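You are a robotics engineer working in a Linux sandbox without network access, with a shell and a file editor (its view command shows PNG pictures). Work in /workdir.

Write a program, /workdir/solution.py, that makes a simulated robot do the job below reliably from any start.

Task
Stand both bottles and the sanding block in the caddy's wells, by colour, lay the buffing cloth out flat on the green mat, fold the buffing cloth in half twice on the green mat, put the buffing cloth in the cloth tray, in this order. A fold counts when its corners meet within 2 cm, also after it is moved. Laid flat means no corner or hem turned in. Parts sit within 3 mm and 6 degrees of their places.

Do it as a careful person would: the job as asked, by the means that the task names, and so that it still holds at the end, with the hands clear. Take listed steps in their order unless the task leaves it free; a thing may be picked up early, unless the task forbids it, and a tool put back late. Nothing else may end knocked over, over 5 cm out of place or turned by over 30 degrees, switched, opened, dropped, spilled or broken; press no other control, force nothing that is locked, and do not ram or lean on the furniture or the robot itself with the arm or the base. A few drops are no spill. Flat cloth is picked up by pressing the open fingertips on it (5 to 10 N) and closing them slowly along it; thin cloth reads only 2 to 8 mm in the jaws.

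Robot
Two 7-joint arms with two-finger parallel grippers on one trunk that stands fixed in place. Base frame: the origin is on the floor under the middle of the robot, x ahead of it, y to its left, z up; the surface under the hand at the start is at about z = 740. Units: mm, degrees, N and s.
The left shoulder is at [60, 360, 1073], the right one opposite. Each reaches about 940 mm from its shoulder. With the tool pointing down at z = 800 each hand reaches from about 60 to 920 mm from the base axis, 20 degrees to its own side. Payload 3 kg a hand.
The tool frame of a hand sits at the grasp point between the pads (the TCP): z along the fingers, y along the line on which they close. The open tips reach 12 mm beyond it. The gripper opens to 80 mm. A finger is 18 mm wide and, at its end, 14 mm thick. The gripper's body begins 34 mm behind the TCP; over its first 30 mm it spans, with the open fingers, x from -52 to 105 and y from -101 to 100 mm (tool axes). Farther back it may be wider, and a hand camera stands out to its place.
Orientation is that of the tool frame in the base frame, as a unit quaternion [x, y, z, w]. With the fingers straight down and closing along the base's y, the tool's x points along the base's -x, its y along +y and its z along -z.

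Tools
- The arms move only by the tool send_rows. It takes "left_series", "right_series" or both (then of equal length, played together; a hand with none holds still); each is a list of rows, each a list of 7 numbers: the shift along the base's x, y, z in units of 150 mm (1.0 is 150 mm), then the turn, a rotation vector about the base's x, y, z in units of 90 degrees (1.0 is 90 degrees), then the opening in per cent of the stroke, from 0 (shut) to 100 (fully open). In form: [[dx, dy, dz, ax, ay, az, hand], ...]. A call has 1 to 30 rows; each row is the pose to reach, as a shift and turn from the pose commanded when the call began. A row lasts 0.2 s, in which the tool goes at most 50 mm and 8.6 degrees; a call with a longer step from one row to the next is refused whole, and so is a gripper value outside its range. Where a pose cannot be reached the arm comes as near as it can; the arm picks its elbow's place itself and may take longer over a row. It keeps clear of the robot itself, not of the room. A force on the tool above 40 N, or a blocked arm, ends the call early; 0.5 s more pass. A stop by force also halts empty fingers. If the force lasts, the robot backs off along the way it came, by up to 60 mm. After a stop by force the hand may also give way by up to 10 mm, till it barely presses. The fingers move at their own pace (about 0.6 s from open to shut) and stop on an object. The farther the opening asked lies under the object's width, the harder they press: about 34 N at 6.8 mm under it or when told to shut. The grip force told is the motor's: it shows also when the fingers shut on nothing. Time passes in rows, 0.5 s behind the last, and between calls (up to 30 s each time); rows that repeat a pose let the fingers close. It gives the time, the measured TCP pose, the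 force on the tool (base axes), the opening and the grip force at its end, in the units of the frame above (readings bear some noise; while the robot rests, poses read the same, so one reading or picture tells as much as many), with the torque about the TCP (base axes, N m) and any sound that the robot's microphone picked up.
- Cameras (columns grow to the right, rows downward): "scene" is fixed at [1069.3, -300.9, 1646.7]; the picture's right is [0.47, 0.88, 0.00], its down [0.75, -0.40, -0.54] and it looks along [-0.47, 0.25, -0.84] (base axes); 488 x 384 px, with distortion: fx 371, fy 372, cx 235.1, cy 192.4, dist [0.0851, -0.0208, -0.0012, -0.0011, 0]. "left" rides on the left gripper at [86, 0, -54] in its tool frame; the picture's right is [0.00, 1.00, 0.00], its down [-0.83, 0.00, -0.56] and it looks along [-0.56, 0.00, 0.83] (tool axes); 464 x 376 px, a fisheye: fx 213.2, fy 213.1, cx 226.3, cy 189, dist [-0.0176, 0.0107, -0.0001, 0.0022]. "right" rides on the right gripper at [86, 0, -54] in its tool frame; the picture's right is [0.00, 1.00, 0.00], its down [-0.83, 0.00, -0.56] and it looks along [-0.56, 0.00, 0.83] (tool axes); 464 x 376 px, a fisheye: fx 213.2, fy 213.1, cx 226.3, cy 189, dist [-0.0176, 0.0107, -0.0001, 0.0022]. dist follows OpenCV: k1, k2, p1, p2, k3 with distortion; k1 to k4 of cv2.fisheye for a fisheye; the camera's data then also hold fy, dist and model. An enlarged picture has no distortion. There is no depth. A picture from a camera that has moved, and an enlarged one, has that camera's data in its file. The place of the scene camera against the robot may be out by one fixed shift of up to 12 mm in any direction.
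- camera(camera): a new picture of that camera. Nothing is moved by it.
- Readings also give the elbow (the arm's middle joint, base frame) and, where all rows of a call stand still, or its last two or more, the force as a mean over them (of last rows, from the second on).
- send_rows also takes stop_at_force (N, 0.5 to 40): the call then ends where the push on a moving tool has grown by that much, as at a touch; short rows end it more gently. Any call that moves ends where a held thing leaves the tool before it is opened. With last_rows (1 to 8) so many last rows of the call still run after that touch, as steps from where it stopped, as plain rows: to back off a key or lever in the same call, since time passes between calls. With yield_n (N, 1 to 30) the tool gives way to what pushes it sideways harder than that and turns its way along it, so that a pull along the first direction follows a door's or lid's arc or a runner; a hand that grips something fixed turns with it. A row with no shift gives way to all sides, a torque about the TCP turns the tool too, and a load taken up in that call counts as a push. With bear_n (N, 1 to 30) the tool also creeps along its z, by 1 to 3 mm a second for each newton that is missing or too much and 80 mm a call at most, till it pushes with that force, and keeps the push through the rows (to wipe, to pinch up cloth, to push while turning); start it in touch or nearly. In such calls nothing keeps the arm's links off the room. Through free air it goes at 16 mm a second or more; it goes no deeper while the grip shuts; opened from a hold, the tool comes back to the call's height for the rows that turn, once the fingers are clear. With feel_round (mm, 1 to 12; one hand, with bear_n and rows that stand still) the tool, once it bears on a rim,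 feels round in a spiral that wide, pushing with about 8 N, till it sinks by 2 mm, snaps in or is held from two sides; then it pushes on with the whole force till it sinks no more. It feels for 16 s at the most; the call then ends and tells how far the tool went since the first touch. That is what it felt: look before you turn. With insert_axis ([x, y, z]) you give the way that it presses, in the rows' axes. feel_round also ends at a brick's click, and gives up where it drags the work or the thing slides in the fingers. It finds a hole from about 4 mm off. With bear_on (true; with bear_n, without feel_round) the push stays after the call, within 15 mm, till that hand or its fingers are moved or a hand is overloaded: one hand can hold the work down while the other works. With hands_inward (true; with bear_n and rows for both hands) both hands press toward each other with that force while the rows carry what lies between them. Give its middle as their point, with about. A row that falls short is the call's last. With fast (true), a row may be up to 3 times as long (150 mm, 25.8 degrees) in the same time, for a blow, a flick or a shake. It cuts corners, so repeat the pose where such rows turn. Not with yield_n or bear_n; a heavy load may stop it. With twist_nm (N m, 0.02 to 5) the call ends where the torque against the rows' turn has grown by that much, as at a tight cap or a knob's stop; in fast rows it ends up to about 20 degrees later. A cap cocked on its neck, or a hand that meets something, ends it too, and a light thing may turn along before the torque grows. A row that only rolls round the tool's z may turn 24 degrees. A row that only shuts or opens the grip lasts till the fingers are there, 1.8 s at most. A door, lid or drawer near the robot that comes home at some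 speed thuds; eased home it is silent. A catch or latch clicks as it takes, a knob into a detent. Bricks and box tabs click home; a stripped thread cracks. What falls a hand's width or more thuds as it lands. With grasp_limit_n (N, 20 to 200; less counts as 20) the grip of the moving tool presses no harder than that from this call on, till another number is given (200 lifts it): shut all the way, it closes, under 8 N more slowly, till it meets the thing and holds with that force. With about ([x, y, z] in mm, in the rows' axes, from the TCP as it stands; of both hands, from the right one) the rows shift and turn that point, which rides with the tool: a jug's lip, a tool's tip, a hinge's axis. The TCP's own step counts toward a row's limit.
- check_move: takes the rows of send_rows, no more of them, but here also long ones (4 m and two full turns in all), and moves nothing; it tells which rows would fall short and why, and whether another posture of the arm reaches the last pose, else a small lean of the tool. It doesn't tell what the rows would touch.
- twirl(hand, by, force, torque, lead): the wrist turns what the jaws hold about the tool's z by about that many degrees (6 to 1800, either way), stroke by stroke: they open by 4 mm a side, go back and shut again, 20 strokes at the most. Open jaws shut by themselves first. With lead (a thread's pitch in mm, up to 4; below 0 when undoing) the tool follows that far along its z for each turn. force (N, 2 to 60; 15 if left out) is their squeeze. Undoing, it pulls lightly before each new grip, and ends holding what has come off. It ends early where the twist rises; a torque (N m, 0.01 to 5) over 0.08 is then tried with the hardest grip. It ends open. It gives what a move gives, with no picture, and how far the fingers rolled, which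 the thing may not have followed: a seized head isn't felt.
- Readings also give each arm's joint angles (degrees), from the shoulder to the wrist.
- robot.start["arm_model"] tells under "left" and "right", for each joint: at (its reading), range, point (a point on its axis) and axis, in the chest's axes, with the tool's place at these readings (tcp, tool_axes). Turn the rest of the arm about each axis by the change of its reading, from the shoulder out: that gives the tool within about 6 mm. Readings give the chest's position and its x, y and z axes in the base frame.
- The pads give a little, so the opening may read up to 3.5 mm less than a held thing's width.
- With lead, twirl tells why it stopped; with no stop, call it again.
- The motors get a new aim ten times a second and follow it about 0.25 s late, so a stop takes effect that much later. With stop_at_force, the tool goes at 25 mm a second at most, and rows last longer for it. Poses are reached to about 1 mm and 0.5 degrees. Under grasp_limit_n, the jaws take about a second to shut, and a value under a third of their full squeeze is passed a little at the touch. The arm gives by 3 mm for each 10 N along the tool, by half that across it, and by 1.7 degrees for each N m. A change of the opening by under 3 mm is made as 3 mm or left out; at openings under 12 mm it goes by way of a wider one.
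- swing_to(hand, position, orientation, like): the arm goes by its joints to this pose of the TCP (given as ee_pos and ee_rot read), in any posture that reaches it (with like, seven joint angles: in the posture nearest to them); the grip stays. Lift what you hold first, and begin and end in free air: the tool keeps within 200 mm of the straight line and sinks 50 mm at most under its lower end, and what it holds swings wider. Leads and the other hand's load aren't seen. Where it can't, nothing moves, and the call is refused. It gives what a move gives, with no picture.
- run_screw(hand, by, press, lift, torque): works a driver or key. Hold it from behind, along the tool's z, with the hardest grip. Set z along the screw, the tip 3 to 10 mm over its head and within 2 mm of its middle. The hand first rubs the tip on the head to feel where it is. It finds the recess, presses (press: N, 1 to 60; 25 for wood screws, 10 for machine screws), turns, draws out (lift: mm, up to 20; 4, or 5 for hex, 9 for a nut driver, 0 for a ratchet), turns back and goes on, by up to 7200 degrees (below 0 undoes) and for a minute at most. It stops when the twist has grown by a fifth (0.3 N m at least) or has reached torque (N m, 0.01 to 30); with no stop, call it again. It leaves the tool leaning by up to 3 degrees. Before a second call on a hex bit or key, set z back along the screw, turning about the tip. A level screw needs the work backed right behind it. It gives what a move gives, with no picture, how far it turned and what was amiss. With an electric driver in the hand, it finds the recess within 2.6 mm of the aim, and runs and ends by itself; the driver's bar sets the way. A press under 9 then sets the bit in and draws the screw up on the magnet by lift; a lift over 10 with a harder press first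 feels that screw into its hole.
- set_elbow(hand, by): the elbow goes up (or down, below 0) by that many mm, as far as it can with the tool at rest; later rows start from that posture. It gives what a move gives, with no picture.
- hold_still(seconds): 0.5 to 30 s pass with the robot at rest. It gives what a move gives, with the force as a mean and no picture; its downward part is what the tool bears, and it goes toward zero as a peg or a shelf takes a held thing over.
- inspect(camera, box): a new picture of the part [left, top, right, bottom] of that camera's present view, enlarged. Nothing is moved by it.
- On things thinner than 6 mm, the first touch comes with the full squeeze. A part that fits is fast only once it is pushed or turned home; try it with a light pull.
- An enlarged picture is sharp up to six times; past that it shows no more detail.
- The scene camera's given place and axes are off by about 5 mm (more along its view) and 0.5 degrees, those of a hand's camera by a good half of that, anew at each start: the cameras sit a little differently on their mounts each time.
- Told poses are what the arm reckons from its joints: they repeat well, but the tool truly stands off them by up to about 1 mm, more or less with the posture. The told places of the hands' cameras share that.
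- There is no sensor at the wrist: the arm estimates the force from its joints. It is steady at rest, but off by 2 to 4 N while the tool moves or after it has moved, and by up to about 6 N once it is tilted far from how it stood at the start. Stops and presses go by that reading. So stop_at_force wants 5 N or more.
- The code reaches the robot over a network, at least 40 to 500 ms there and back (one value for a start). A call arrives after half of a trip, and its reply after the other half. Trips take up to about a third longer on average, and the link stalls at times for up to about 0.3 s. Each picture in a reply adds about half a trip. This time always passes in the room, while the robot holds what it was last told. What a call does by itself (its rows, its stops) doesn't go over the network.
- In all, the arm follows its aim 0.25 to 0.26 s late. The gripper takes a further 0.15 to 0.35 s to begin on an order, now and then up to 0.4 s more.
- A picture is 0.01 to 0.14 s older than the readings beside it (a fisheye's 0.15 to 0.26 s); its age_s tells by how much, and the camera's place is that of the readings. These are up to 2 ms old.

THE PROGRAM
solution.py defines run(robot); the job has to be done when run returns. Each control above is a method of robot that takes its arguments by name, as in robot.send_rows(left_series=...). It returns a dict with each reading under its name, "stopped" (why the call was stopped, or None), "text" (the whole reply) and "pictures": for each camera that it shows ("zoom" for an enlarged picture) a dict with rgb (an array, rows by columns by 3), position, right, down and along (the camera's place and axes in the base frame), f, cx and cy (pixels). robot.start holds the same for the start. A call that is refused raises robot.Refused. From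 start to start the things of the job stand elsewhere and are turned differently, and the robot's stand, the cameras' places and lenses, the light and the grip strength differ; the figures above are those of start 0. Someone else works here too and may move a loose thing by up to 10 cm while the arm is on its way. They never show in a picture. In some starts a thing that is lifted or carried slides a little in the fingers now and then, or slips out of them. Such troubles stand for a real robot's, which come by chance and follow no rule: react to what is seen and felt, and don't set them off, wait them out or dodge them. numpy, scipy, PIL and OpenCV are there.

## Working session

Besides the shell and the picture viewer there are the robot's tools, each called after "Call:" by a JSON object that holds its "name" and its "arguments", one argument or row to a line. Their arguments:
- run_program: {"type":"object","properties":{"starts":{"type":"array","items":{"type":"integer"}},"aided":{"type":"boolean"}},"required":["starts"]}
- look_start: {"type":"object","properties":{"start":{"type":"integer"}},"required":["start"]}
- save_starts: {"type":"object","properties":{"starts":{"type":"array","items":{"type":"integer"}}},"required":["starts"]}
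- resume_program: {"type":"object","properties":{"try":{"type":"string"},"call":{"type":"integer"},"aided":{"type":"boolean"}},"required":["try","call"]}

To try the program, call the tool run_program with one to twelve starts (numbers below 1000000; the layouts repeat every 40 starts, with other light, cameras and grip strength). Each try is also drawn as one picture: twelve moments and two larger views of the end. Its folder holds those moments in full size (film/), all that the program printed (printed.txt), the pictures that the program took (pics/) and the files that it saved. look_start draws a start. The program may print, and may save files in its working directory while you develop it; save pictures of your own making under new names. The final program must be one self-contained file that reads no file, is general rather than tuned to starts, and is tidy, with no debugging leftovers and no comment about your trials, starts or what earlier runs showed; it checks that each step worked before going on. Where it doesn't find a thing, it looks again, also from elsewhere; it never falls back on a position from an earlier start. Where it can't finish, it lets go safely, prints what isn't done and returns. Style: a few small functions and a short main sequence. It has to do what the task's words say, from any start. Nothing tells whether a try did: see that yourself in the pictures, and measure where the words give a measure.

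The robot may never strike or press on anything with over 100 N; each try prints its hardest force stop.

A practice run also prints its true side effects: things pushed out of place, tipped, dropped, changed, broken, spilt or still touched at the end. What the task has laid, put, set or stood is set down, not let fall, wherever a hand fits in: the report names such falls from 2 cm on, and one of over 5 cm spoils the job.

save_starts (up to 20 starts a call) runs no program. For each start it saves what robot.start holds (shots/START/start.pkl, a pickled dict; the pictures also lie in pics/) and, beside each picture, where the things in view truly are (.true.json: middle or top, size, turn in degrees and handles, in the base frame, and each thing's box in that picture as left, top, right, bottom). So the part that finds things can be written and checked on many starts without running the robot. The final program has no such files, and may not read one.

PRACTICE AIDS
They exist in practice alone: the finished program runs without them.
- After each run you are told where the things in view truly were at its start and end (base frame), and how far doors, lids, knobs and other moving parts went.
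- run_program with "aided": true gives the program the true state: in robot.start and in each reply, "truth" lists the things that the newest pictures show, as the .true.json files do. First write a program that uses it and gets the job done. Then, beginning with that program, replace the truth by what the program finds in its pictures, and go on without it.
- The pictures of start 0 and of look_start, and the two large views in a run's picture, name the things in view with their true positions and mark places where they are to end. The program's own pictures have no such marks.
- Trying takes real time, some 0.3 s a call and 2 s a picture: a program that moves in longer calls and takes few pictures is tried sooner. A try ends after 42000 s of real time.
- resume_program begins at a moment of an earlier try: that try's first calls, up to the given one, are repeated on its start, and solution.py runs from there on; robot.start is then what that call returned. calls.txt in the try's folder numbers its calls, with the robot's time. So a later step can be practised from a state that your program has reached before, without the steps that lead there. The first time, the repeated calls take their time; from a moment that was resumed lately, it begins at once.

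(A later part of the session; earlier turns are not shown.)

View /workdir/dev/m1.png

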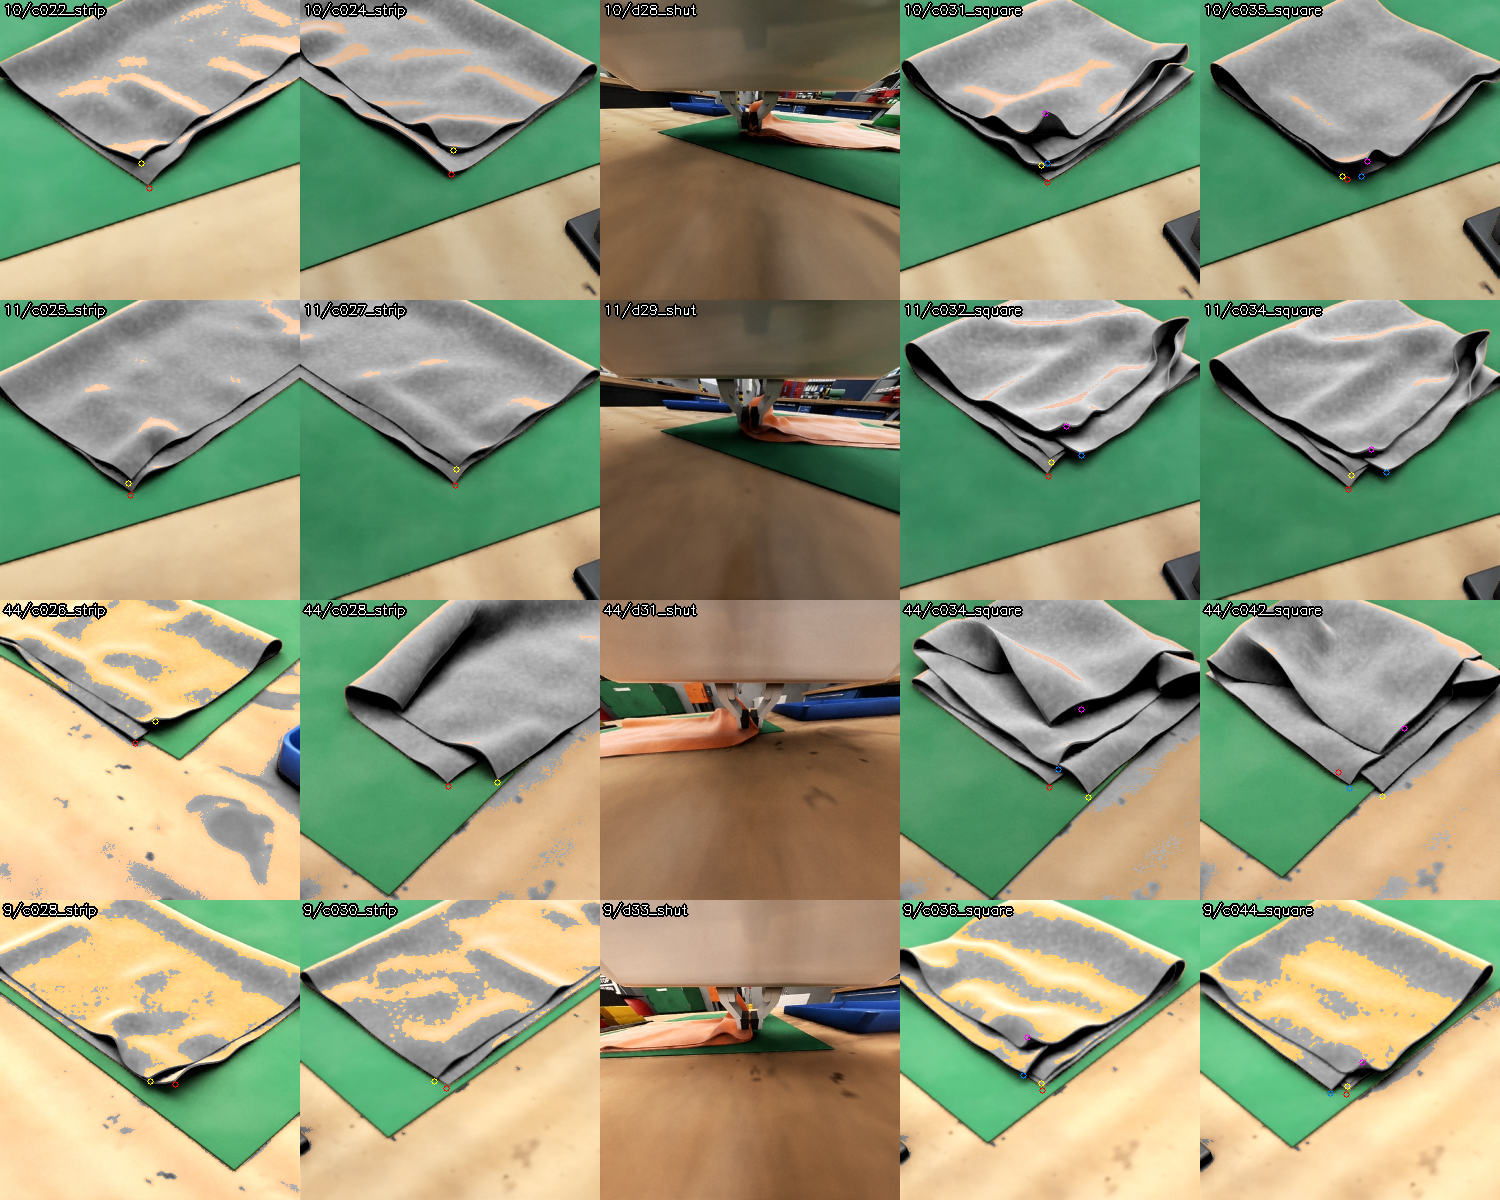

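```bash
cd /workdir; wc -l src/*.py dev/*.py dev/*.sh | tail -80; cat src/a_core.py src/h_main.py
```

```text
    15 dev/h7.py
    20 dev/h8.py
    24 dev/h9.py
    24 dev/i1.py
    24 dev/i2.py
    17 dev/j1.py
    13 dev/j2.py
    13 dev/j3.py
    19 dev/j4.py
    16 dev/j5.py
    19 dev/j6.py
    17 dev/j7.py
    16 dev/j8.py
    14 dev/k1.py
    16 dev/k2.py
    17 dev/k3.py
    21 dev/k4.py
    10 dev/k5.py
     9 dev/k6.py
     7 dev/k7.py
     3 dev/k8.py
    12 dev/k9.py
   122 dev/m0.py
    20 dev/m1.py
     5 dev/m2.py
    17 dev/m3.py
    20 dev/m4.py
    16 dev/m5.py
     9 dev/m6.py
     5 dev/m7.py
    21 dev/meas.py
    18 dev/mont.py
    12 dev/n0.py
    28 dev/n1.py
    19 dev/n2.py
    32 dev/n3.py
    31 dev/n4.py
    21 dev/n5.py
    32 dev/p2.py
    19 dev/p3.py
    31 dev/p4.py
    59 dev/q.py
    14 dev/slips.py
    12 dev/stall.py
    27 dev/t1.py
    11 dev/t10.py
     6 dev/t11.py
    20 dev/t12.py
     8 dev/t13.py
     7 dev/t14.py
    10 dev/t15.py
     9 dev/t16.py
    24 dev/t17.py
    24 dev/t18.py
    10 dev/t19.py
    27 dev/t2.py
     8 dev/t3.py
     7 dev/t4.py
     9 dev/t5.py
    10 dev/t6.py
     8 dev/t7.py
    19 dev/t8.py
     5 dev/t9.py
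    15 dev/tab.py
    13 dev/tab2.py
    84 dev/tr.py
    54 dev/vo.py
     3 dev/vp.py
    13 dev/vs.py
    45 dev/vt.py
    16 dev/vz.py
     2 dev/b.sh
     3 dev/l.sh
     2 dev/r.sh
     2 dev/s.sh
     2 dev/s2.sh
     3 dev/s3.sh
     2 dev/y.sh
     2 dev/z.sh
  4464 total
import itertools
from functools import partial

import cv2
import numpy as np
from scipy import ndimage, optimize
from scipy.spatial.transform import Rotation as Rot

HANDS = ('left', 'right')
SIDE = {'left': 1, 'right': -1}
OTHER = {'left': 'right', 'right': 'left'}
SHOULDER = {h: np.array([60.0, 360.0 * SIDE[h], 1073.0]) for h in HANDS}
UPPER_ARM, FOREARM = 327.0, 393.0
ARM_SPAN = 703.0        # shoulder to wrist, a little short of the stretched arm
TIP = 12.0              # fingertips beyond the TCP
BENCH = 740.0
MAT, MAT_SIZE = 742.0, (380.0, 400.0)
CLOTH = 296.0           # side of the square cloth
HALF = CLOTH / 2
TRAY_SIZE, TRAY_FLOOR, TRAY_RIM = 210.0, 744.0, 765.0
CLEAR = 1190.0          # TCP height above everything on the bench
LENS = np.array([86.0, 0.0, -54.0])     # hand camera in the tool frame
BODY = np.array([[(-23, -102, -105), (23, 102, -34)],       # boxes round the gripper, its camera and the wrist
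                 [(-53, -24, -105), (105, 24, -49)], [(-62, -62, -280), (62, 62, -105)]])


class Failed(Exception):
    """A step could not be done."""


def require(condition, problem):
    if not condition:
        raise Failed(problem)


# ---------------------------------------------------------------- geometry

def first(entry):
    return entry[0]


def norm(v):
    return float(np.linalg.norm(v))


def unit(v):
    return np.asarray(v, float) / (norm(v) + 1e-9)


def wrap(angle, period=360):
    return (angle + period / 2) % period - period / 2


def heading(v):
    return float(np.degrees(np.arctan2(v[1], v[0])))


def way(angle):
    return np.array([np.cos(np.radians(angle)), np.sin(np.radians(angle))])


def left_of(v):
    return np.array([-v[1], v[0]])


class Rect:
    """A rectangle on the bench; its axis u points away from the robot, v to the left."""

    def __init__(self, centre, angle, size):
        quarter = round(angle / 90)
        self.centre, self.angle = np.asarray(centre[:2], float), angle - 90 * quarter
        self.size = np.array(size[::-1] if quarter % 2 else size, float)
        self.axes = np.array([way(self.angle), way(self.angle + 90)])

    def at(self, u, v):
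        return self.centre + np.array([u, v]) @ self.axes

    def local(self, xy):
        return (np.asarray(xy) - self.centre) @ self.axes.T

    def inset(self, xy):
        """How far inside the border points lie."""
        return (self.size / 2 - np.abs(self.local(xy))).min(-1)


def pose(xy, z, yaw=0.0, lean=(0, 0), gap=80.0):
    """A hand's pose: place, turn about the vertical, the way the fingers lean (degrees), opening."""
    return np.array([xy[0], xy[1], z, yaw, lean[0], lean[1], gap], float)


def changed(q, xy=None, z=None, yaw=None, lean=None, gap=None):
    q = q.copy()
    for where, value in ((slice(0, 2), xy), (2, z), (3, yaw), (slice(4, 6), lean), (6, gap)):
        if value is not None:
            q[where] = value
    return q


def tool_rot(q):
    return (Rot.from_rotvec([q[5], -q[4], 0], degrees=True) * Rot.from_euler('z', q[3], degrees=True)
            * Rot.from_quat([0, 1, 0, 0]))


def finger_way(q):
    tilt = np.radians(np.hypot(q[4], q[5]))
    return np.array([*unit(q[4:6]) * np.sin(tilt), -np.cos(tilt)])


def outward(hand, xy):
    return unit(np.asarray(xy[:2]) - SHOULDER[hand][:2])


def nearer_hand(xy):
    return 'left' if xy[1] > 0 else 'right'


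def stretch(hand, q):
    """Distance from the shoulder to the wrist that a pose needs."""
    axis = finger_way(q)
    v = q[:3] - 207 * axis - SHOULDER[hand]
    along = v @ axis
    return float(np.hypot(along, norm(v - along * axis) - 88))


def wrist_bend(hand, q):
    """Angle between the forearm and the fingers; near zero the wrist would have to spin round."""
    lean = q[4:6] @ outward(hand, q)
    wrist = [norm(q[:2] - SHOULDER[hand][:2]), q[2] - SHOULDER[hand][2]] + 207 * way(90 + lean) - 88 * way(lean)
    cosine = (norm(wrist) ** 2 + FOREARM ** 2 - UPPER_ARM ** 2) / (2 * norm(wrist) * FOREARM)
    return 78 + heading(wrist) - np.degrees(np.arccos(min(cosine, 1))) - lean


def body_height(q):
    """How high the lowest point of the hand, fingers apart, is over the bench."""
    return q[2] - BENCH + (BODY * tool_rot(q).as_matrix()[2]).min(1).sum(1).min()


def leaned_out(hand, q, span=ARM_SPAN):
    """The pose with the fingers leaning outward as far as the arm's length calls for, and lifted if it has to be."""
    best = q
    for extra in range(1, 60):
        if stretch(hand, best) <= span:
            break
        trial = changed(q, lean=q[4:6] + extra * outward(hand, q))
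        if stretch(hand, trial) > stretch(hand, best):
            break
        best = trial
    return q if best is q else changed(best, z=q[2] + max(0, 8 - body_height(best)))


def easy_yaw(hand, xy):
    """The yaw at which the last joint is in the middle of its range."""
    return heading(outward(hand, xy)) - 45 * SIDE[hand]


def yaw_for(hand, xy, yaw, period=360):
    return easy_yaw(hand, xy) + wrap(yaw - easy_yaw(hand, xy), period)


def clearance(q, points):
    """How near the hand comes to any of the points and, fingers apart, to the bench."""
    local = (points - q[:3]) @ tool_rot(q).as_matrix()
    local[:, 1] = np.abs(local[:, 1])
    pad = q[6] / 2
    boxes = np.array([[(-9, pad, -12), (9, pad + 15, TIP)], [(-12, pad, -34), (12, pad + 28, -12)], *BODY])
    outside = np.maximum(boxes[:, None, 0] - local, local - boxes[:, None, 1])
    return float(min(body_height(q), (np.linalg.norm(np.maximum(outside, 0), axis=2) + np.minimum(outside.max(2), 0)).min()))


def awkwardness(hand, q, obstacles):
    """A cost that is small for a roomy pose in easy reach, and over 100 for one that cannot be taken."""
    room, far = clearance(q, obstacles), stretch(hand, q)
    twist = abs(q[3] - easy_yaw(hand, q))
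    return (max(0, 20 - room) + 30 * max(0, 6 - room) + 0.2 * max(0, far - ARM_SPAN + 25) + 20 * max(0, far - ARM_SPAN)
            + 0.02 * twist + 4 * max(0, twist - 140) + 2 * max(0, 18 - wrist_bend(hand, q)))


# ---------------------------------------------------------------- the arms

def row(position, rotation, q):
    """The row that takes a hand from a position and rotation to a pose."""
    return [*((q[:3] - position) / 150).tolist(), *((tool_rot(q) * rotation.inv()).as_rotvec(degrees=True) / 90).tolist(),
            float(np.clip(q[6] / 0.8, 0, 100))]


class Rig:
    """Moves the hands through absolute poses and keeps the newest readings."""

    def __init__(self, robot):
        self.robot = robot
        self.read = robot.start
        self.mount = {h: np.zeros(6) for h in HANDS}
        self.obstacles = np.zeros((1, 3))
        self.aim = {h: self.measured(h, min(self.opening(h), 80.0)) for h in HANDS}

    def pos(self, hand):
        return np.array(self.read[hand + '_ee_pos'], float)

    def rot(self, hand):
        return Rot.from_quat(self.read[hand + '_ee_rot'])

    def opening(self, hand):
        return float(self.read[hand + '_opening'])

    def measured(self, hand, gap):
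        p, axis = self.pos(hand), self.rot(hand).apply([0, 0, 1])
        q = pose(p, p[2], 0, unit(axis[:2]) * np.degrees(np.arccos(np.clip(-axis[2], -1, 1))), gap)
        roll = (tool_rot(q).inv() * self.rot(hand)).as_rotvec(degrees=True)[2]
        return changed(q, yaw=yaw_for(hand, p, -roll))

    def trace(self, ways, step, span):
        """Poses, one a row, along straight lines through each hand's waypoints."""
        now = {h: self.measured(h, self.aim[h][6]) for h in ways}
        rows = {h: [] for h in ways}
        for i in range(max(len(w) for w in ways.values())):
            goal = {h: w[min(i, len(w) - 1)] for h, w in ways.items()}
            part = np.linspace(0, 1, 41)
            fine = {h: np.array([leaned_out(h, now[h] + (goal[h] - now[h]) * t, span) if t else now[h] for t in part])
                    for h in ways}
            cost = np.full(40, 1e-4)
            for path in fine.values():
                d = np.diff(path, axis=0)
                turn = np.hypot(d[:, 3], np.hypot(d[:, 4], d[:, 5])) + 0.3 * np.hypot(d[:, 4], d[:, 5])
                cost = np.maximum(cost, np.maximum(np.linalg.norm(d[:, :3], axis=1) / step, turn / 7.8))
            run = np.r_[0, np.cumsum(cost)]
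            marks = np.linspace(0, run[-1], int(np.ceil(run[-1])) + 1)[1:]
            for h, path in fine.items():
                rows[h] += list(np.array([np.interp(marks, run, column) for column in path.T]).T)
                now[h] = path[-1]
        return rows

    def move(self, ways, step=45.0, hold=0, exact=False, **options):
        """ways: {hand: [pose, ...]}. Unless exact, far hands lean outward. Returns why it was stopped, or None."""
        rows = {h: r + [r[-1]] * hold for h, r in self.trace(ways, step, np.inf if exact else ARM_SPAN).items()}
        for h in ways:
            least = min(1, clearance(self.measured(h, self.aim[h][6]), self.obstacles) - 1)
            if min(clearance(q, self.obstacles) for q in rows[h]) < least:
                log('  NO ROOM', h, min(rows[h], key=lambda q: clearance(q, self.obstacles)).round().tolist())
                return 'no room'
        base = {h: (self.pos(h), self.rot(h)) for h in ways}
        self.aim.update({h: w[-1].copy() for h, w in ways.items()})
        for begin in range(0, len(next(iter(rows.values()))), 30):
            series = {}
            for h in ways:
                part, (p, r) = rows[h][begin:begin + 30], base[h]
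                series[h + '_series'] = [row(p, r, q) for q in part]
                base[h] = (part[-1][:3], tool_rot(part[-1]))
            self.read = self.robot.send_rows(**series, **options)
            if self.read['stopped'] or any(norm(self.pos(h) - base[h][0]) > 9 for h in ways):
                return self.read['stopped'] or 'out of reach'
        return None

    def rise(self, hand, z):
        return self.move({hand: [changed(self.measured(hand, self.aim[hand][6]), z=z)]}, step=25, exact=True)

    def settle(self, hand, elbow=0):
        """In free air, swings an arm that is wound up or short of its aim into a plain posture,
        with the elbow this far inward."""
        joints, q = self.read[hand + '_joint angles'], leaned_out(hand, self.aim[hand])
        if abs(joints[2] + elbow) > 18 or abs(joints[4]) > 80 or norm(self.pos(hand) - q[:3]) > 9:
            out = heading(outward(hand, q))
            plain = [elbow - SIDE[hand] * out, joints[1], -elbow, joints[3], 0, 70, float(SIDE[hand] * (q[3] - out))]
            t = self.read['t']  # DBG
            try:
                self.read = self.robot.swing_to(hand=hand, position=q[:3].tolist(),
                                                orientation=tool_rot(q).as_quat().tolist(), like=plain)
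            except self.robot.Refused:
                self.aim[hand] = self.measured(hand, q[6])
            log('settle', hand, joints, '->', self.read[hand + '_joint angles'], round(self.read['t'] - t, 1), self.read['stopped'])

    def grip(self, hands, gaps, **options):
        """Takes the fingers through these openings, a row each, with the hands at rest."""
        rows = [[0, 0, 0, 0, 0, 0, float(g / 0.8)] for g in gaps]
        self.read = self.robot.send_rows(**{h + '_series': rows for h in hands}, **options)
        for h in hands:
            self.aim[h][6] = gaps[-1]
        return self.read['stopped']


def parked(hand):
    return pose((440, 420 * SIDE[hand]), CLEAR)


def park(rig, hands=HANDS):
    rig.move({h: [changed(rig.aim[h], z=max(rig.aim[h][2], 950)), parked(h)] for h in hands})
    for hand in hands:
        rig.settle(hand)


def make_way(rig, hand):
    """Parks the other hand, unless it is parked."""
    if norm(rig.aim[OTHER[hand]][:3] - parked(OTHER[hand])[:3]) > 1:
        park(rig, [OTHER[hand]])


# ---------------------------------------------------------------- the job

def find_tray(rig, tray, caddy):
    """Looks where the tray stands now, and notes its rim and the caddy as the things to keep clear of."""
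    cam = look_down(rig, nearer_hand(tray.centre), tray.centre, 230)
    tray = find_sheet([cam], 'blue', TRAY_SIZE, TRAY_RIM - 3) or survey(rig, tray)[1]
    rim = [[*tray.at(*p), TRAY_RIM] for t in np.linspace(-105, 105, 15) for edge in (-105, 105) for p in ((t, edge), (edge, t))]
    rig.obstacles = np.vstack([caddy, rim])
    log('tray', (tray.centre - rig.robot.T['cloth tray_top']['top'][:2]).round(), round(wrap(tray.angle - rig.robot.T['cloth tray_top']['yaw'], 90)))
    return tray


def do_cloth(rig, mat, tray, caddy):
    """Spreads the cloth, folds it twice and stows it. Where a step goes wrong, it is spread anew."""
    side, open_corner = int(np.sign(mat.local(tray.centre)[1])), None
    for attempts_left in range(11, -1, -1):
        try:
            tray = find_tray(rig, tray, caddy)
            sheet, open_corner = spread_cloth(rig, mat, tray, open_corner), None
            dbg_flat(rig, mat, sheet, side)
            open_corner = mat.at(-190, -side * HALF)
            ends = fold_once(rig, mat, sheet, side)
            folded = fold_again(rig, mat, ends)
            tray = find_tray(rig, tray, caddy)
            open_corner = tray.at(-HALF / 2, -side * HALF / 2)
            stow(rig, mat, tray, *folded)
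            dbg_done(rig)
            return
        except Failed as problem:
            dbg_failed(rig, problem)
            put_down(rig, mat)
            if not attempts_left:
                raise


def run(robot):
    robot = Spy(robot)  # DBG
    rig = Rig(robot)
    robot.rig = rig  # DBG
    try:
        mat, tray = survey(rig)
        rig.obstacles = caddy = fill_caddy(rig, mat, tray)
        for hand in HANDS:
            mat = measure_mat(rig, hand, mat)
        rig.mat_dbg = (mat.centre, mat.angle, mat.size)  # DBG
        do_cloth(rig, mat, tray, caddy)
    except (Failed, robot.Refused) as problem:
        print('The job is not done:', problem)
    park(rig)
```

```bash
cd /workdir; cat src/g_fold.py
```

```text
# ---------------------------------------------------------------- folding and stowing the cloth

FOLD_GAP, LANDING = 50.0, 36.0      # scoop for the first fold, and how far short of the lower hem it ends
END_GAP, END_DEPTH, END_LANDING = 45.0, 1.9, 44.0       # the same at the end of the once folded cloth
END_INSET, END_WIDTH = 30.0, 100.0                      # from its open side to the first hand, and on to the second
SPINE_GAP, SPINE_DEPTH = 44.0, 3.1                      # scoop at the second crease
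NEST = 14.0                         # the inner layer gains this much in the second fold
SHEAR = np.array([[1], [0.7], [0.2], [0]])              # how far the four layers follow a sliding finger


def seen_near(rig, hand, mat, xy):
    """The points of cloth round a place on the mat, from that place, as the camera of a holding hand shows them."""
    plan = Plan(picture(rig, hand), xy, 70, MAT + 3, 0.7)
    mask = ndimage.binary_opening(cloth_mask(plan, mat), iterations=2)
    return plan.points[mask.ravel(), :2] - xy


def corner_near(rig, hand, mat, xy, back, out):
    """The corner of the lying cloth near a place, whose two edges face these ways."""
    points = seen_near(rig, hand, mat, xy)
    if len(points) < 500:
        return xy
    points = points[np.linalg.norm(points - points[np.argmax(points @ (out + back))], axis=1) < 30]
    return xy + np.percentile(points @ back, 98) * back + np.percentile(points @ out, 99) * out


def at_edge(spots, outline, inward, gap):
    """The poses of a scoop, each shifted to where the edge truly is in front of its fingers."""
    def shift(xy):
        points = outline[np.abs((outline - xy) @ left_of(inward)) < 13] - xy
        return min(points @ inward, default=SHY - gap) + gap - SHY

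    return {h: changed(q, xy=q[:2] + shift(q[:2] + TIP * finger_way(q)[:2]) * inward) for h, q in spots.items()}


def zigzag(start, angle, steps):
    return [pair_poses(start + run * way(angle - 90), MAT + z, angle, WIDTH) for run, z in steps]


def reaching_pair(middle, z, angle):
    """Both hands one behind the other, tilted as far as the farther one needs it and lifted clear of the bench."""
    for tilt in range(0, 31, 2):
        poses = pair_poses(middle, z, angle, END_WIDTH, tilt * np.sign(way(angle)[0]) * way(angle))
        if all(stretch(h, q) < ARM_SPAN for h, q in poses.items()):
            break
    lift = max(0, 9 - min(map(body_height, poses.values())))
    return {h: changed(q, z=z + lift) for h, q in poses.items()}


def end_over_end(obstacles, a, b):
    """The cost, the poses to scoop and those to carry for the easiest way to lay corner a of the once folded cloth
    onto corner b. Its open side runs between them and faces the robot."""
    options, inward = [], unit(b - a)
    across = -left_of(inward) * np.sign(inward[1])
    start = a + (END_INSET + END_WIDTH / 2) * across
    for hand, tilt in itertools.product(HANDS, (0, 7)):
        angle = 90 + wrap(heading(-SIDE[hand] * across) - 90)
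        spots = pair_poses(start + (END_GAP - SHY) * inward, MAT + 17, angle, END_WIDTH, tilt * across)
        path = [reaching_pair(start + run * inward + 2 * across, MAT + z, angle)
                for run, z in ((105, 88), (HALF, 108), (200, 96), (norm(b - a) - END_LANDING, 48))]
        cost = (strain({h: scooping(q, inward, END_DEPTH, END_GAP) for h, q in spots.items()}, obstacles, True)
                + strain(path[-1], obstacles, True) + tilt)
        options.append((cost, spots, path))
    return min(options, key=first)


def place_for_folds(mat, obstacles, side):
    """Where the open side of the once folded cloth is best laid, for its end on this side to be folded over:
    its middle and its angle."""
    def cost(start, angle):
        end = side * HALF * way(angle)
        return (sum(end_over_end(obstacles, start + error + end, start + error - end)[0] for error in ((8, -15), (8, 15)))
                + sum(strain(s, obstacles) for s in zigzag(start - end / 12, angle, [(210, 130), (LANDING, 22)]))
                + 6 * max(0, 20 + overhang(mat, start + HALF / 2 * way(angle - 90), angle, (CLOTH, HALF))))

    return min(((mat.at(u + 2.4 * abs(turn), v), mat.angle + 90 + side * turn)
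                for u in (-168, -181) for v in range(-40, 41, 16) for turn in range(0, 25, 6)), key=lambda place: cost(*place))


def lay_half_over(rig, mat, sheet, start, angle):
    """Lifts the flat cloth by its near hem, lays half of it away from the robot and the other half back on top,
    onto the lower corners as they are seen. Returns those corners."""
    (_, spots), middle = min(((hem_grasp(mat, rig.obstacles, m, unit(sheet.centre - m), WIDTH), m) for m in sheet.middles
                              if m[0] < sheet.centre[0] - 60), key=lambda o: o[0][0])
    inward = unit(sheet.centre - middle)
    facing = heading(inward) + 90
    lift = zigzag(middle, facing, [(60, 150)]) + swing(middle + 90 * inward, facing, start - 66 * way(angle - 90), angle, MAT + 315, WIDTH)
    require(spots and scoop(rig, at_edge(spots, sheet.outline, inward, FOLD_GAP), inward, HEM_DEPTH, FOLD_GAP) and carry(rig, lift, hold=5)
            and carry(rig, zigzag(start, angle, ((-66, 270), (210, 130), (170, 108), (120, 78))), step=22, hold=1), 'the first fold was not made')
    for steps in ([(LANDING + 30, 62)], [(LANDING + 12, 38), (LANDING, 22)]):
        left, right = (corner_near(rig, h, mat, start + SIDE[h] * HALF * way(angle), way(angle + 90), SIDE[h] * way(angle))
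                       for h in HANDS)
        log('  corners', left.round(), right.round(), ((left + right) / 2 - start).round())
        start, angle = (left + right) / 2, heading(left - right)
        require(carry(rig, zigzag(start, angle, steps), step=15, hold=1), 'the first fold was not made')
    let_go(rig, HANDS)
    for end in (1, -1):
        for inset in (13, 36):
            smooth(rig, start + end * (HALF - inset) * way(angle) + 6 * way(angle - 90), way(angle - 90), END_DEPTH)
        smooth(rig, start + end * (HALF - 6) * way(angle) + 18 * way(angle - 90), -end * way(angle), END_DEPTH)
    return left, right


def take_end(rig, spots, near, inward):
    """Grips both layers at an end by their faces. The hand at the crease goes first and raises the edge for the other one."""
    far, spots = OTHER[near], {**spots, near: changed(spots[near], xy=spots[near][:2] - 12 * inward)}
    raised = changed(spots[far], xy=spots[far][:2] + 12 * inward + 13 * unit((spots[near] - spots[far])[:2]), z=MAT + 52)
    depths = pin(rig, spots, inward, END_DEPTH, END_GAP)
    return (depths and gather(rig, {far: spots[far]}, inward, depths, END_GAP) and carry(rig, [{far: raised}], step=10, exact=True)
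            and gather(rig, {near: spots[near]}, inward, depths, END_GAP))


def lay_end_over(rig, strip, a, b):
    """Lays the end of the once folded cloth that has corner a onto the one with corner b.
    The opening hands go on forward as far as there is room, so that the gripped edge does not fall back."""
    inward, (cost, spots, path) = unit(b - a), end_over_end(rig.obstacles, a, b)
    near = min(HANDS, key=lambda h: norm(spots[h][:2] - a))
    if not take_end(rig, at_edge(spots, strip.outline, inward, END_GAP), near, inward):
        return False
    dbg_end(rig, near, inward, 'shut')
    if not carry(rig, path[:2], step=18, hold=1, exact=True):
        return False
    dbg_end(rig, near, inward, 'up')
    if not carry(rig, path[2:], step=18, hold=1, exact=True):
        return False
    room = next((run for run in range(30, 0, -5) if all(clearance(changed(q, xy=q[:2] + run * inward), rig.obstacles) > 6
                                                        for q in path[-1].values())), 0)
    log('RESULT fold2', near, round(cost), rig.opening(near), rig.opening(OTHER[near]), room, '@', rig.robot.calls)
    rig.grip(HANDS, [16, 30])
    rig.move({h: [changed(q, xy=q[:2] + room * inward, z=q[2] + up, gap=30) for up in (5, 90)] for h, q in path[-1].items()}, step=10)
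    return True


def spine_of(square, lead):
    """The middle of the second crease, which faces about this way, and the way that it faces."""
    middles = np.roll(square.middles, -np.argmax(square.middles @ lead), axis=0)
    return middles[0], unit(middles[0] - middles[2] + left_of(middles[3] - middles[1]))


def draw_into_tray(rig, hand, tray, square, lead):
    """Takes the folded cloth by its second crease, which faces this way, and draws it over the rim into the tray.
    The grip is well away from the open side, where it would pull the layers apart."""
    middle, lead = spine_of(square, lead)
    middle, into = middle - SIDE[hand] * 28 * left_of(lead), SIDE[hand] * tray.axes[1]
    spots = at_edge({hand: pose(middle, MAT + 17, yaw_for(hand, middle, heading(lead) + 90, 180), gap=0)}, square.outline, -lead, SPINE_GAP)
    q = spots[hand]
    path = [changed(q, z=830)] + [changed(q, xy=tray.at(u, SIDE[hand] * v), z=z, yaw=q[3] + wrap(heading(into) - heading(lead)))
                                  for u, v, z in ((-8, -110, 830), (22, 15, 830), (31, 48, 800), (36, 68, TRAY_FLOOR + 20))]
    if not scoop(rig, spots, -lead, SPINE_DEPTH, SPINE_GAP):
        return False
    dbg_end(rig, hand, -lead, 'spine')
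    if not carry(rig, [{hand: p} for p in path], step=15, hold=1):
        return False
    dbg_end(rig, hand, -into, 'laid')
    let_go(rig, [hand])
    return True


def folded_shape(rig, mat, xy, long):
    """The sides of the folded cloth round a place, which must be half as wide as the cloth and this long."""
    view = see_cloth(rig, mat, xy, long / 2 + 62)
    dbg(rig, 's', view)
    quad = Quad(view.outline)
    log('RESULT shape', np.round(quad.spans), round(quad.blunt), round(quad.ragged), 'call', rig.robot.calls)
    require(quad.matches(HALF + 5, long, 32), 'the cloth is not folded in half')
    return quad


def match_pair(rig, strip, corner, aim):
    """Slides an upper corner of the once folded cloth to this offset from the lower one. Returns both."""
    inward, lower = strip.inward(corner), np.array([*corner, MAT + 2])
    for attempt in range(4):
        stack = Stack(rig, corner, inward, MAT)
        if stack.below and norm(stack.below[0] - lower) < 14:
            lower = stack.below[0]
        shift = (lower - stack.top)[:2] + aim
        if attempt == 3 or norm(shift) < 6 + 1.5 * attempt:
            return np.array([stack.top, lower])
        nudge(rig, stack.top[:2] + 22 * inward, inward, shift, MAT)


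def apart(corners):
    return np.linalg.norm(corners[:, None] - corners, axis=2).max()


def outer_tips(rig, mat, xy, floor):
    """The corners that stick out of the folded cloth round a place."""
    view = ClothView(Plan(look_down(rig, nearer_hand(xy), xy, 100), xy, 100, floor + 3, 0.7), mat)
    tips = [np.array([*c.tip, floor + 3]) for c in view.corners if c.sharpness < 128 and norm(c.tip - xy) < 50]
    dbg_tips(rig, view, tips)
    return tips


def tracked(expected, top, tips):
    """The four corners, from the top one down: each tip that is seen replaces the nearest expected one."""
    corners = np.array([top, expected[1] + SHEAR[1] * (top - expected[0]), *expected[2:]])
    tips = np.array([t for i, t in enumerate(tips) if all(norm((t - other)[:2]) > 5.5 for other in [top, *tips[:i]])]).reshape(-1, 3)
    found = dict(zip(*optimize.linear_sum_assignment(((corners[1:, None, :2] - tips[:, :2]) ** 2).sum(2))))
    for i, k in found.items():
        if i and 3 - i not in found:
            corners[4 - i] += 0.6 * (tips[k] - corners[1 + i])
        corners[1 + i] = tips[k]
    return corners


def match_stack(rig, mat, square, corners, floor):
    """Slides the upper layers at the open corner onto the lower ones. Takes and returns the four corners, the top one first."""
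    inward = square.inward(corners[3, :2])
    for attempt in range(5):
        stack = Stack(rig, corners[3, :2], inward, floor)
        corners = tracked(corners, stack.top, outer_tips(rig, mat, corners[3, :2], floor) + stack.below)
        shift = min(np.mgrid[-30:31:2, -30:31:2, :1].reshape(3, -1).T, key=lambda s: apart((corners + SHEAR * s)[:, :2]) + 0.2 * norm(s))
        dbg_think(rig, corners, shift)
        if attempt == 4 or (apart(corners[:, :2]) < 11 + attempt or norm(shift) < 4) and (attempt or apart(corners) < 15):
            require(stack.sure > 0.7, 'a corner of the cloth is turned in')
            return corners
        nudge(rig, stack.top[:2] + 24 * inward, inward, 1.15 * shift[:2] - inward, floor)
        corners = corners + SHEAR * shift


def require_meeting(corners, limit):
    require(apart(corners) < limit, f'the corners of the folded cloth are {apart(corners):.0f} mm apart')


def fold_once(rig, mat, sheet, side):
    """Folds the flat cloth in half. Returns the corners that meet at each end, those on this side first."""
    a, b = lay_half_over(rig, mat, sheet, *place_for_folds(mat, rig.obstacles, side))[::side]
    strip = folded_shape(rig, mat, mat.at(-70, 0), CLOTH)
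    out = 2 * unit(strip.middles[3] - strip.centre)
    ends = [match_pair(rig, strip, a, NEST * unit(b - a) + out), match_pair(rig, strip, b, out)]
    for corners in ends:
        require_meeting(corners, 19)
    return ends


def fold_again(rig, mat, ends):
    """Folds the cloth in half once more, its first end onto the other. Returns the way that the new crease faces."""
    a, b = (corners[1, :2] for corners in ends)
    for _ in range(3):
        strip = folded_shape(rig, mat, mat.at(-70, 0), CLOTH)
        if lay_end_over(rig, strip, a, b):
            square = folded_shape(rig, mat, strip.centre + (b - a) / 4, HALF + 5)
            corners = match_stack(rig, mat, square, ends[1][[0, 0, 0, 1]], MAT)
            require_meeting(corners, 19)
            return square, unit(a - b), corners
        let_go(rig, HANDS)
    raise Failed('the second fold was not made')


def stow(rig, mat, tray, square, lead, corners):
    """Puts the folded cloth in the tray, and sets its corners right again. The lower ones keep their place against the crease."""
    hand = 'left' if mat.local(tray.centre)[1] > 0 else 'right'
    for _ in range(3):
        square = folded_shape(rig, mat, square.centre, HALF + 5)
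        if draw_into_tray(rig, hand, tray, square, lead):
            stowed = folded_shape(rig, mat, tray.centre, HALF + 5)
            log('RESULT in tray', (tray.local(stowed.centre) * [1, SIDE[hand]]).round(), round(tray.inset(stowed.outline).min()), round(SIDE[hand] * wrap(heading(stowed.middles[0] - stowed.middles[2]) - tray.angle, 90)))
            require(tray.inset(stowed.outline).min() > -6, 'the cloth does not lie in the tray')
            (old, faced), (new, faces) = spine_of(square, lead), spine_of(stowed, SIDE[hand] * tray.axes[1])
            corners = put(corners - [*old, MAT], [*(new - 4 * faces), TRAY_FLOOR, heading(faces) - heading(faced)])
            return require_meeting(match_stack(rig, mat, stowed, corners, TRAY_FLOOR), 19)
        put_down(rig, mat)
    raise Failed('the cloth was not put in the tray')
```

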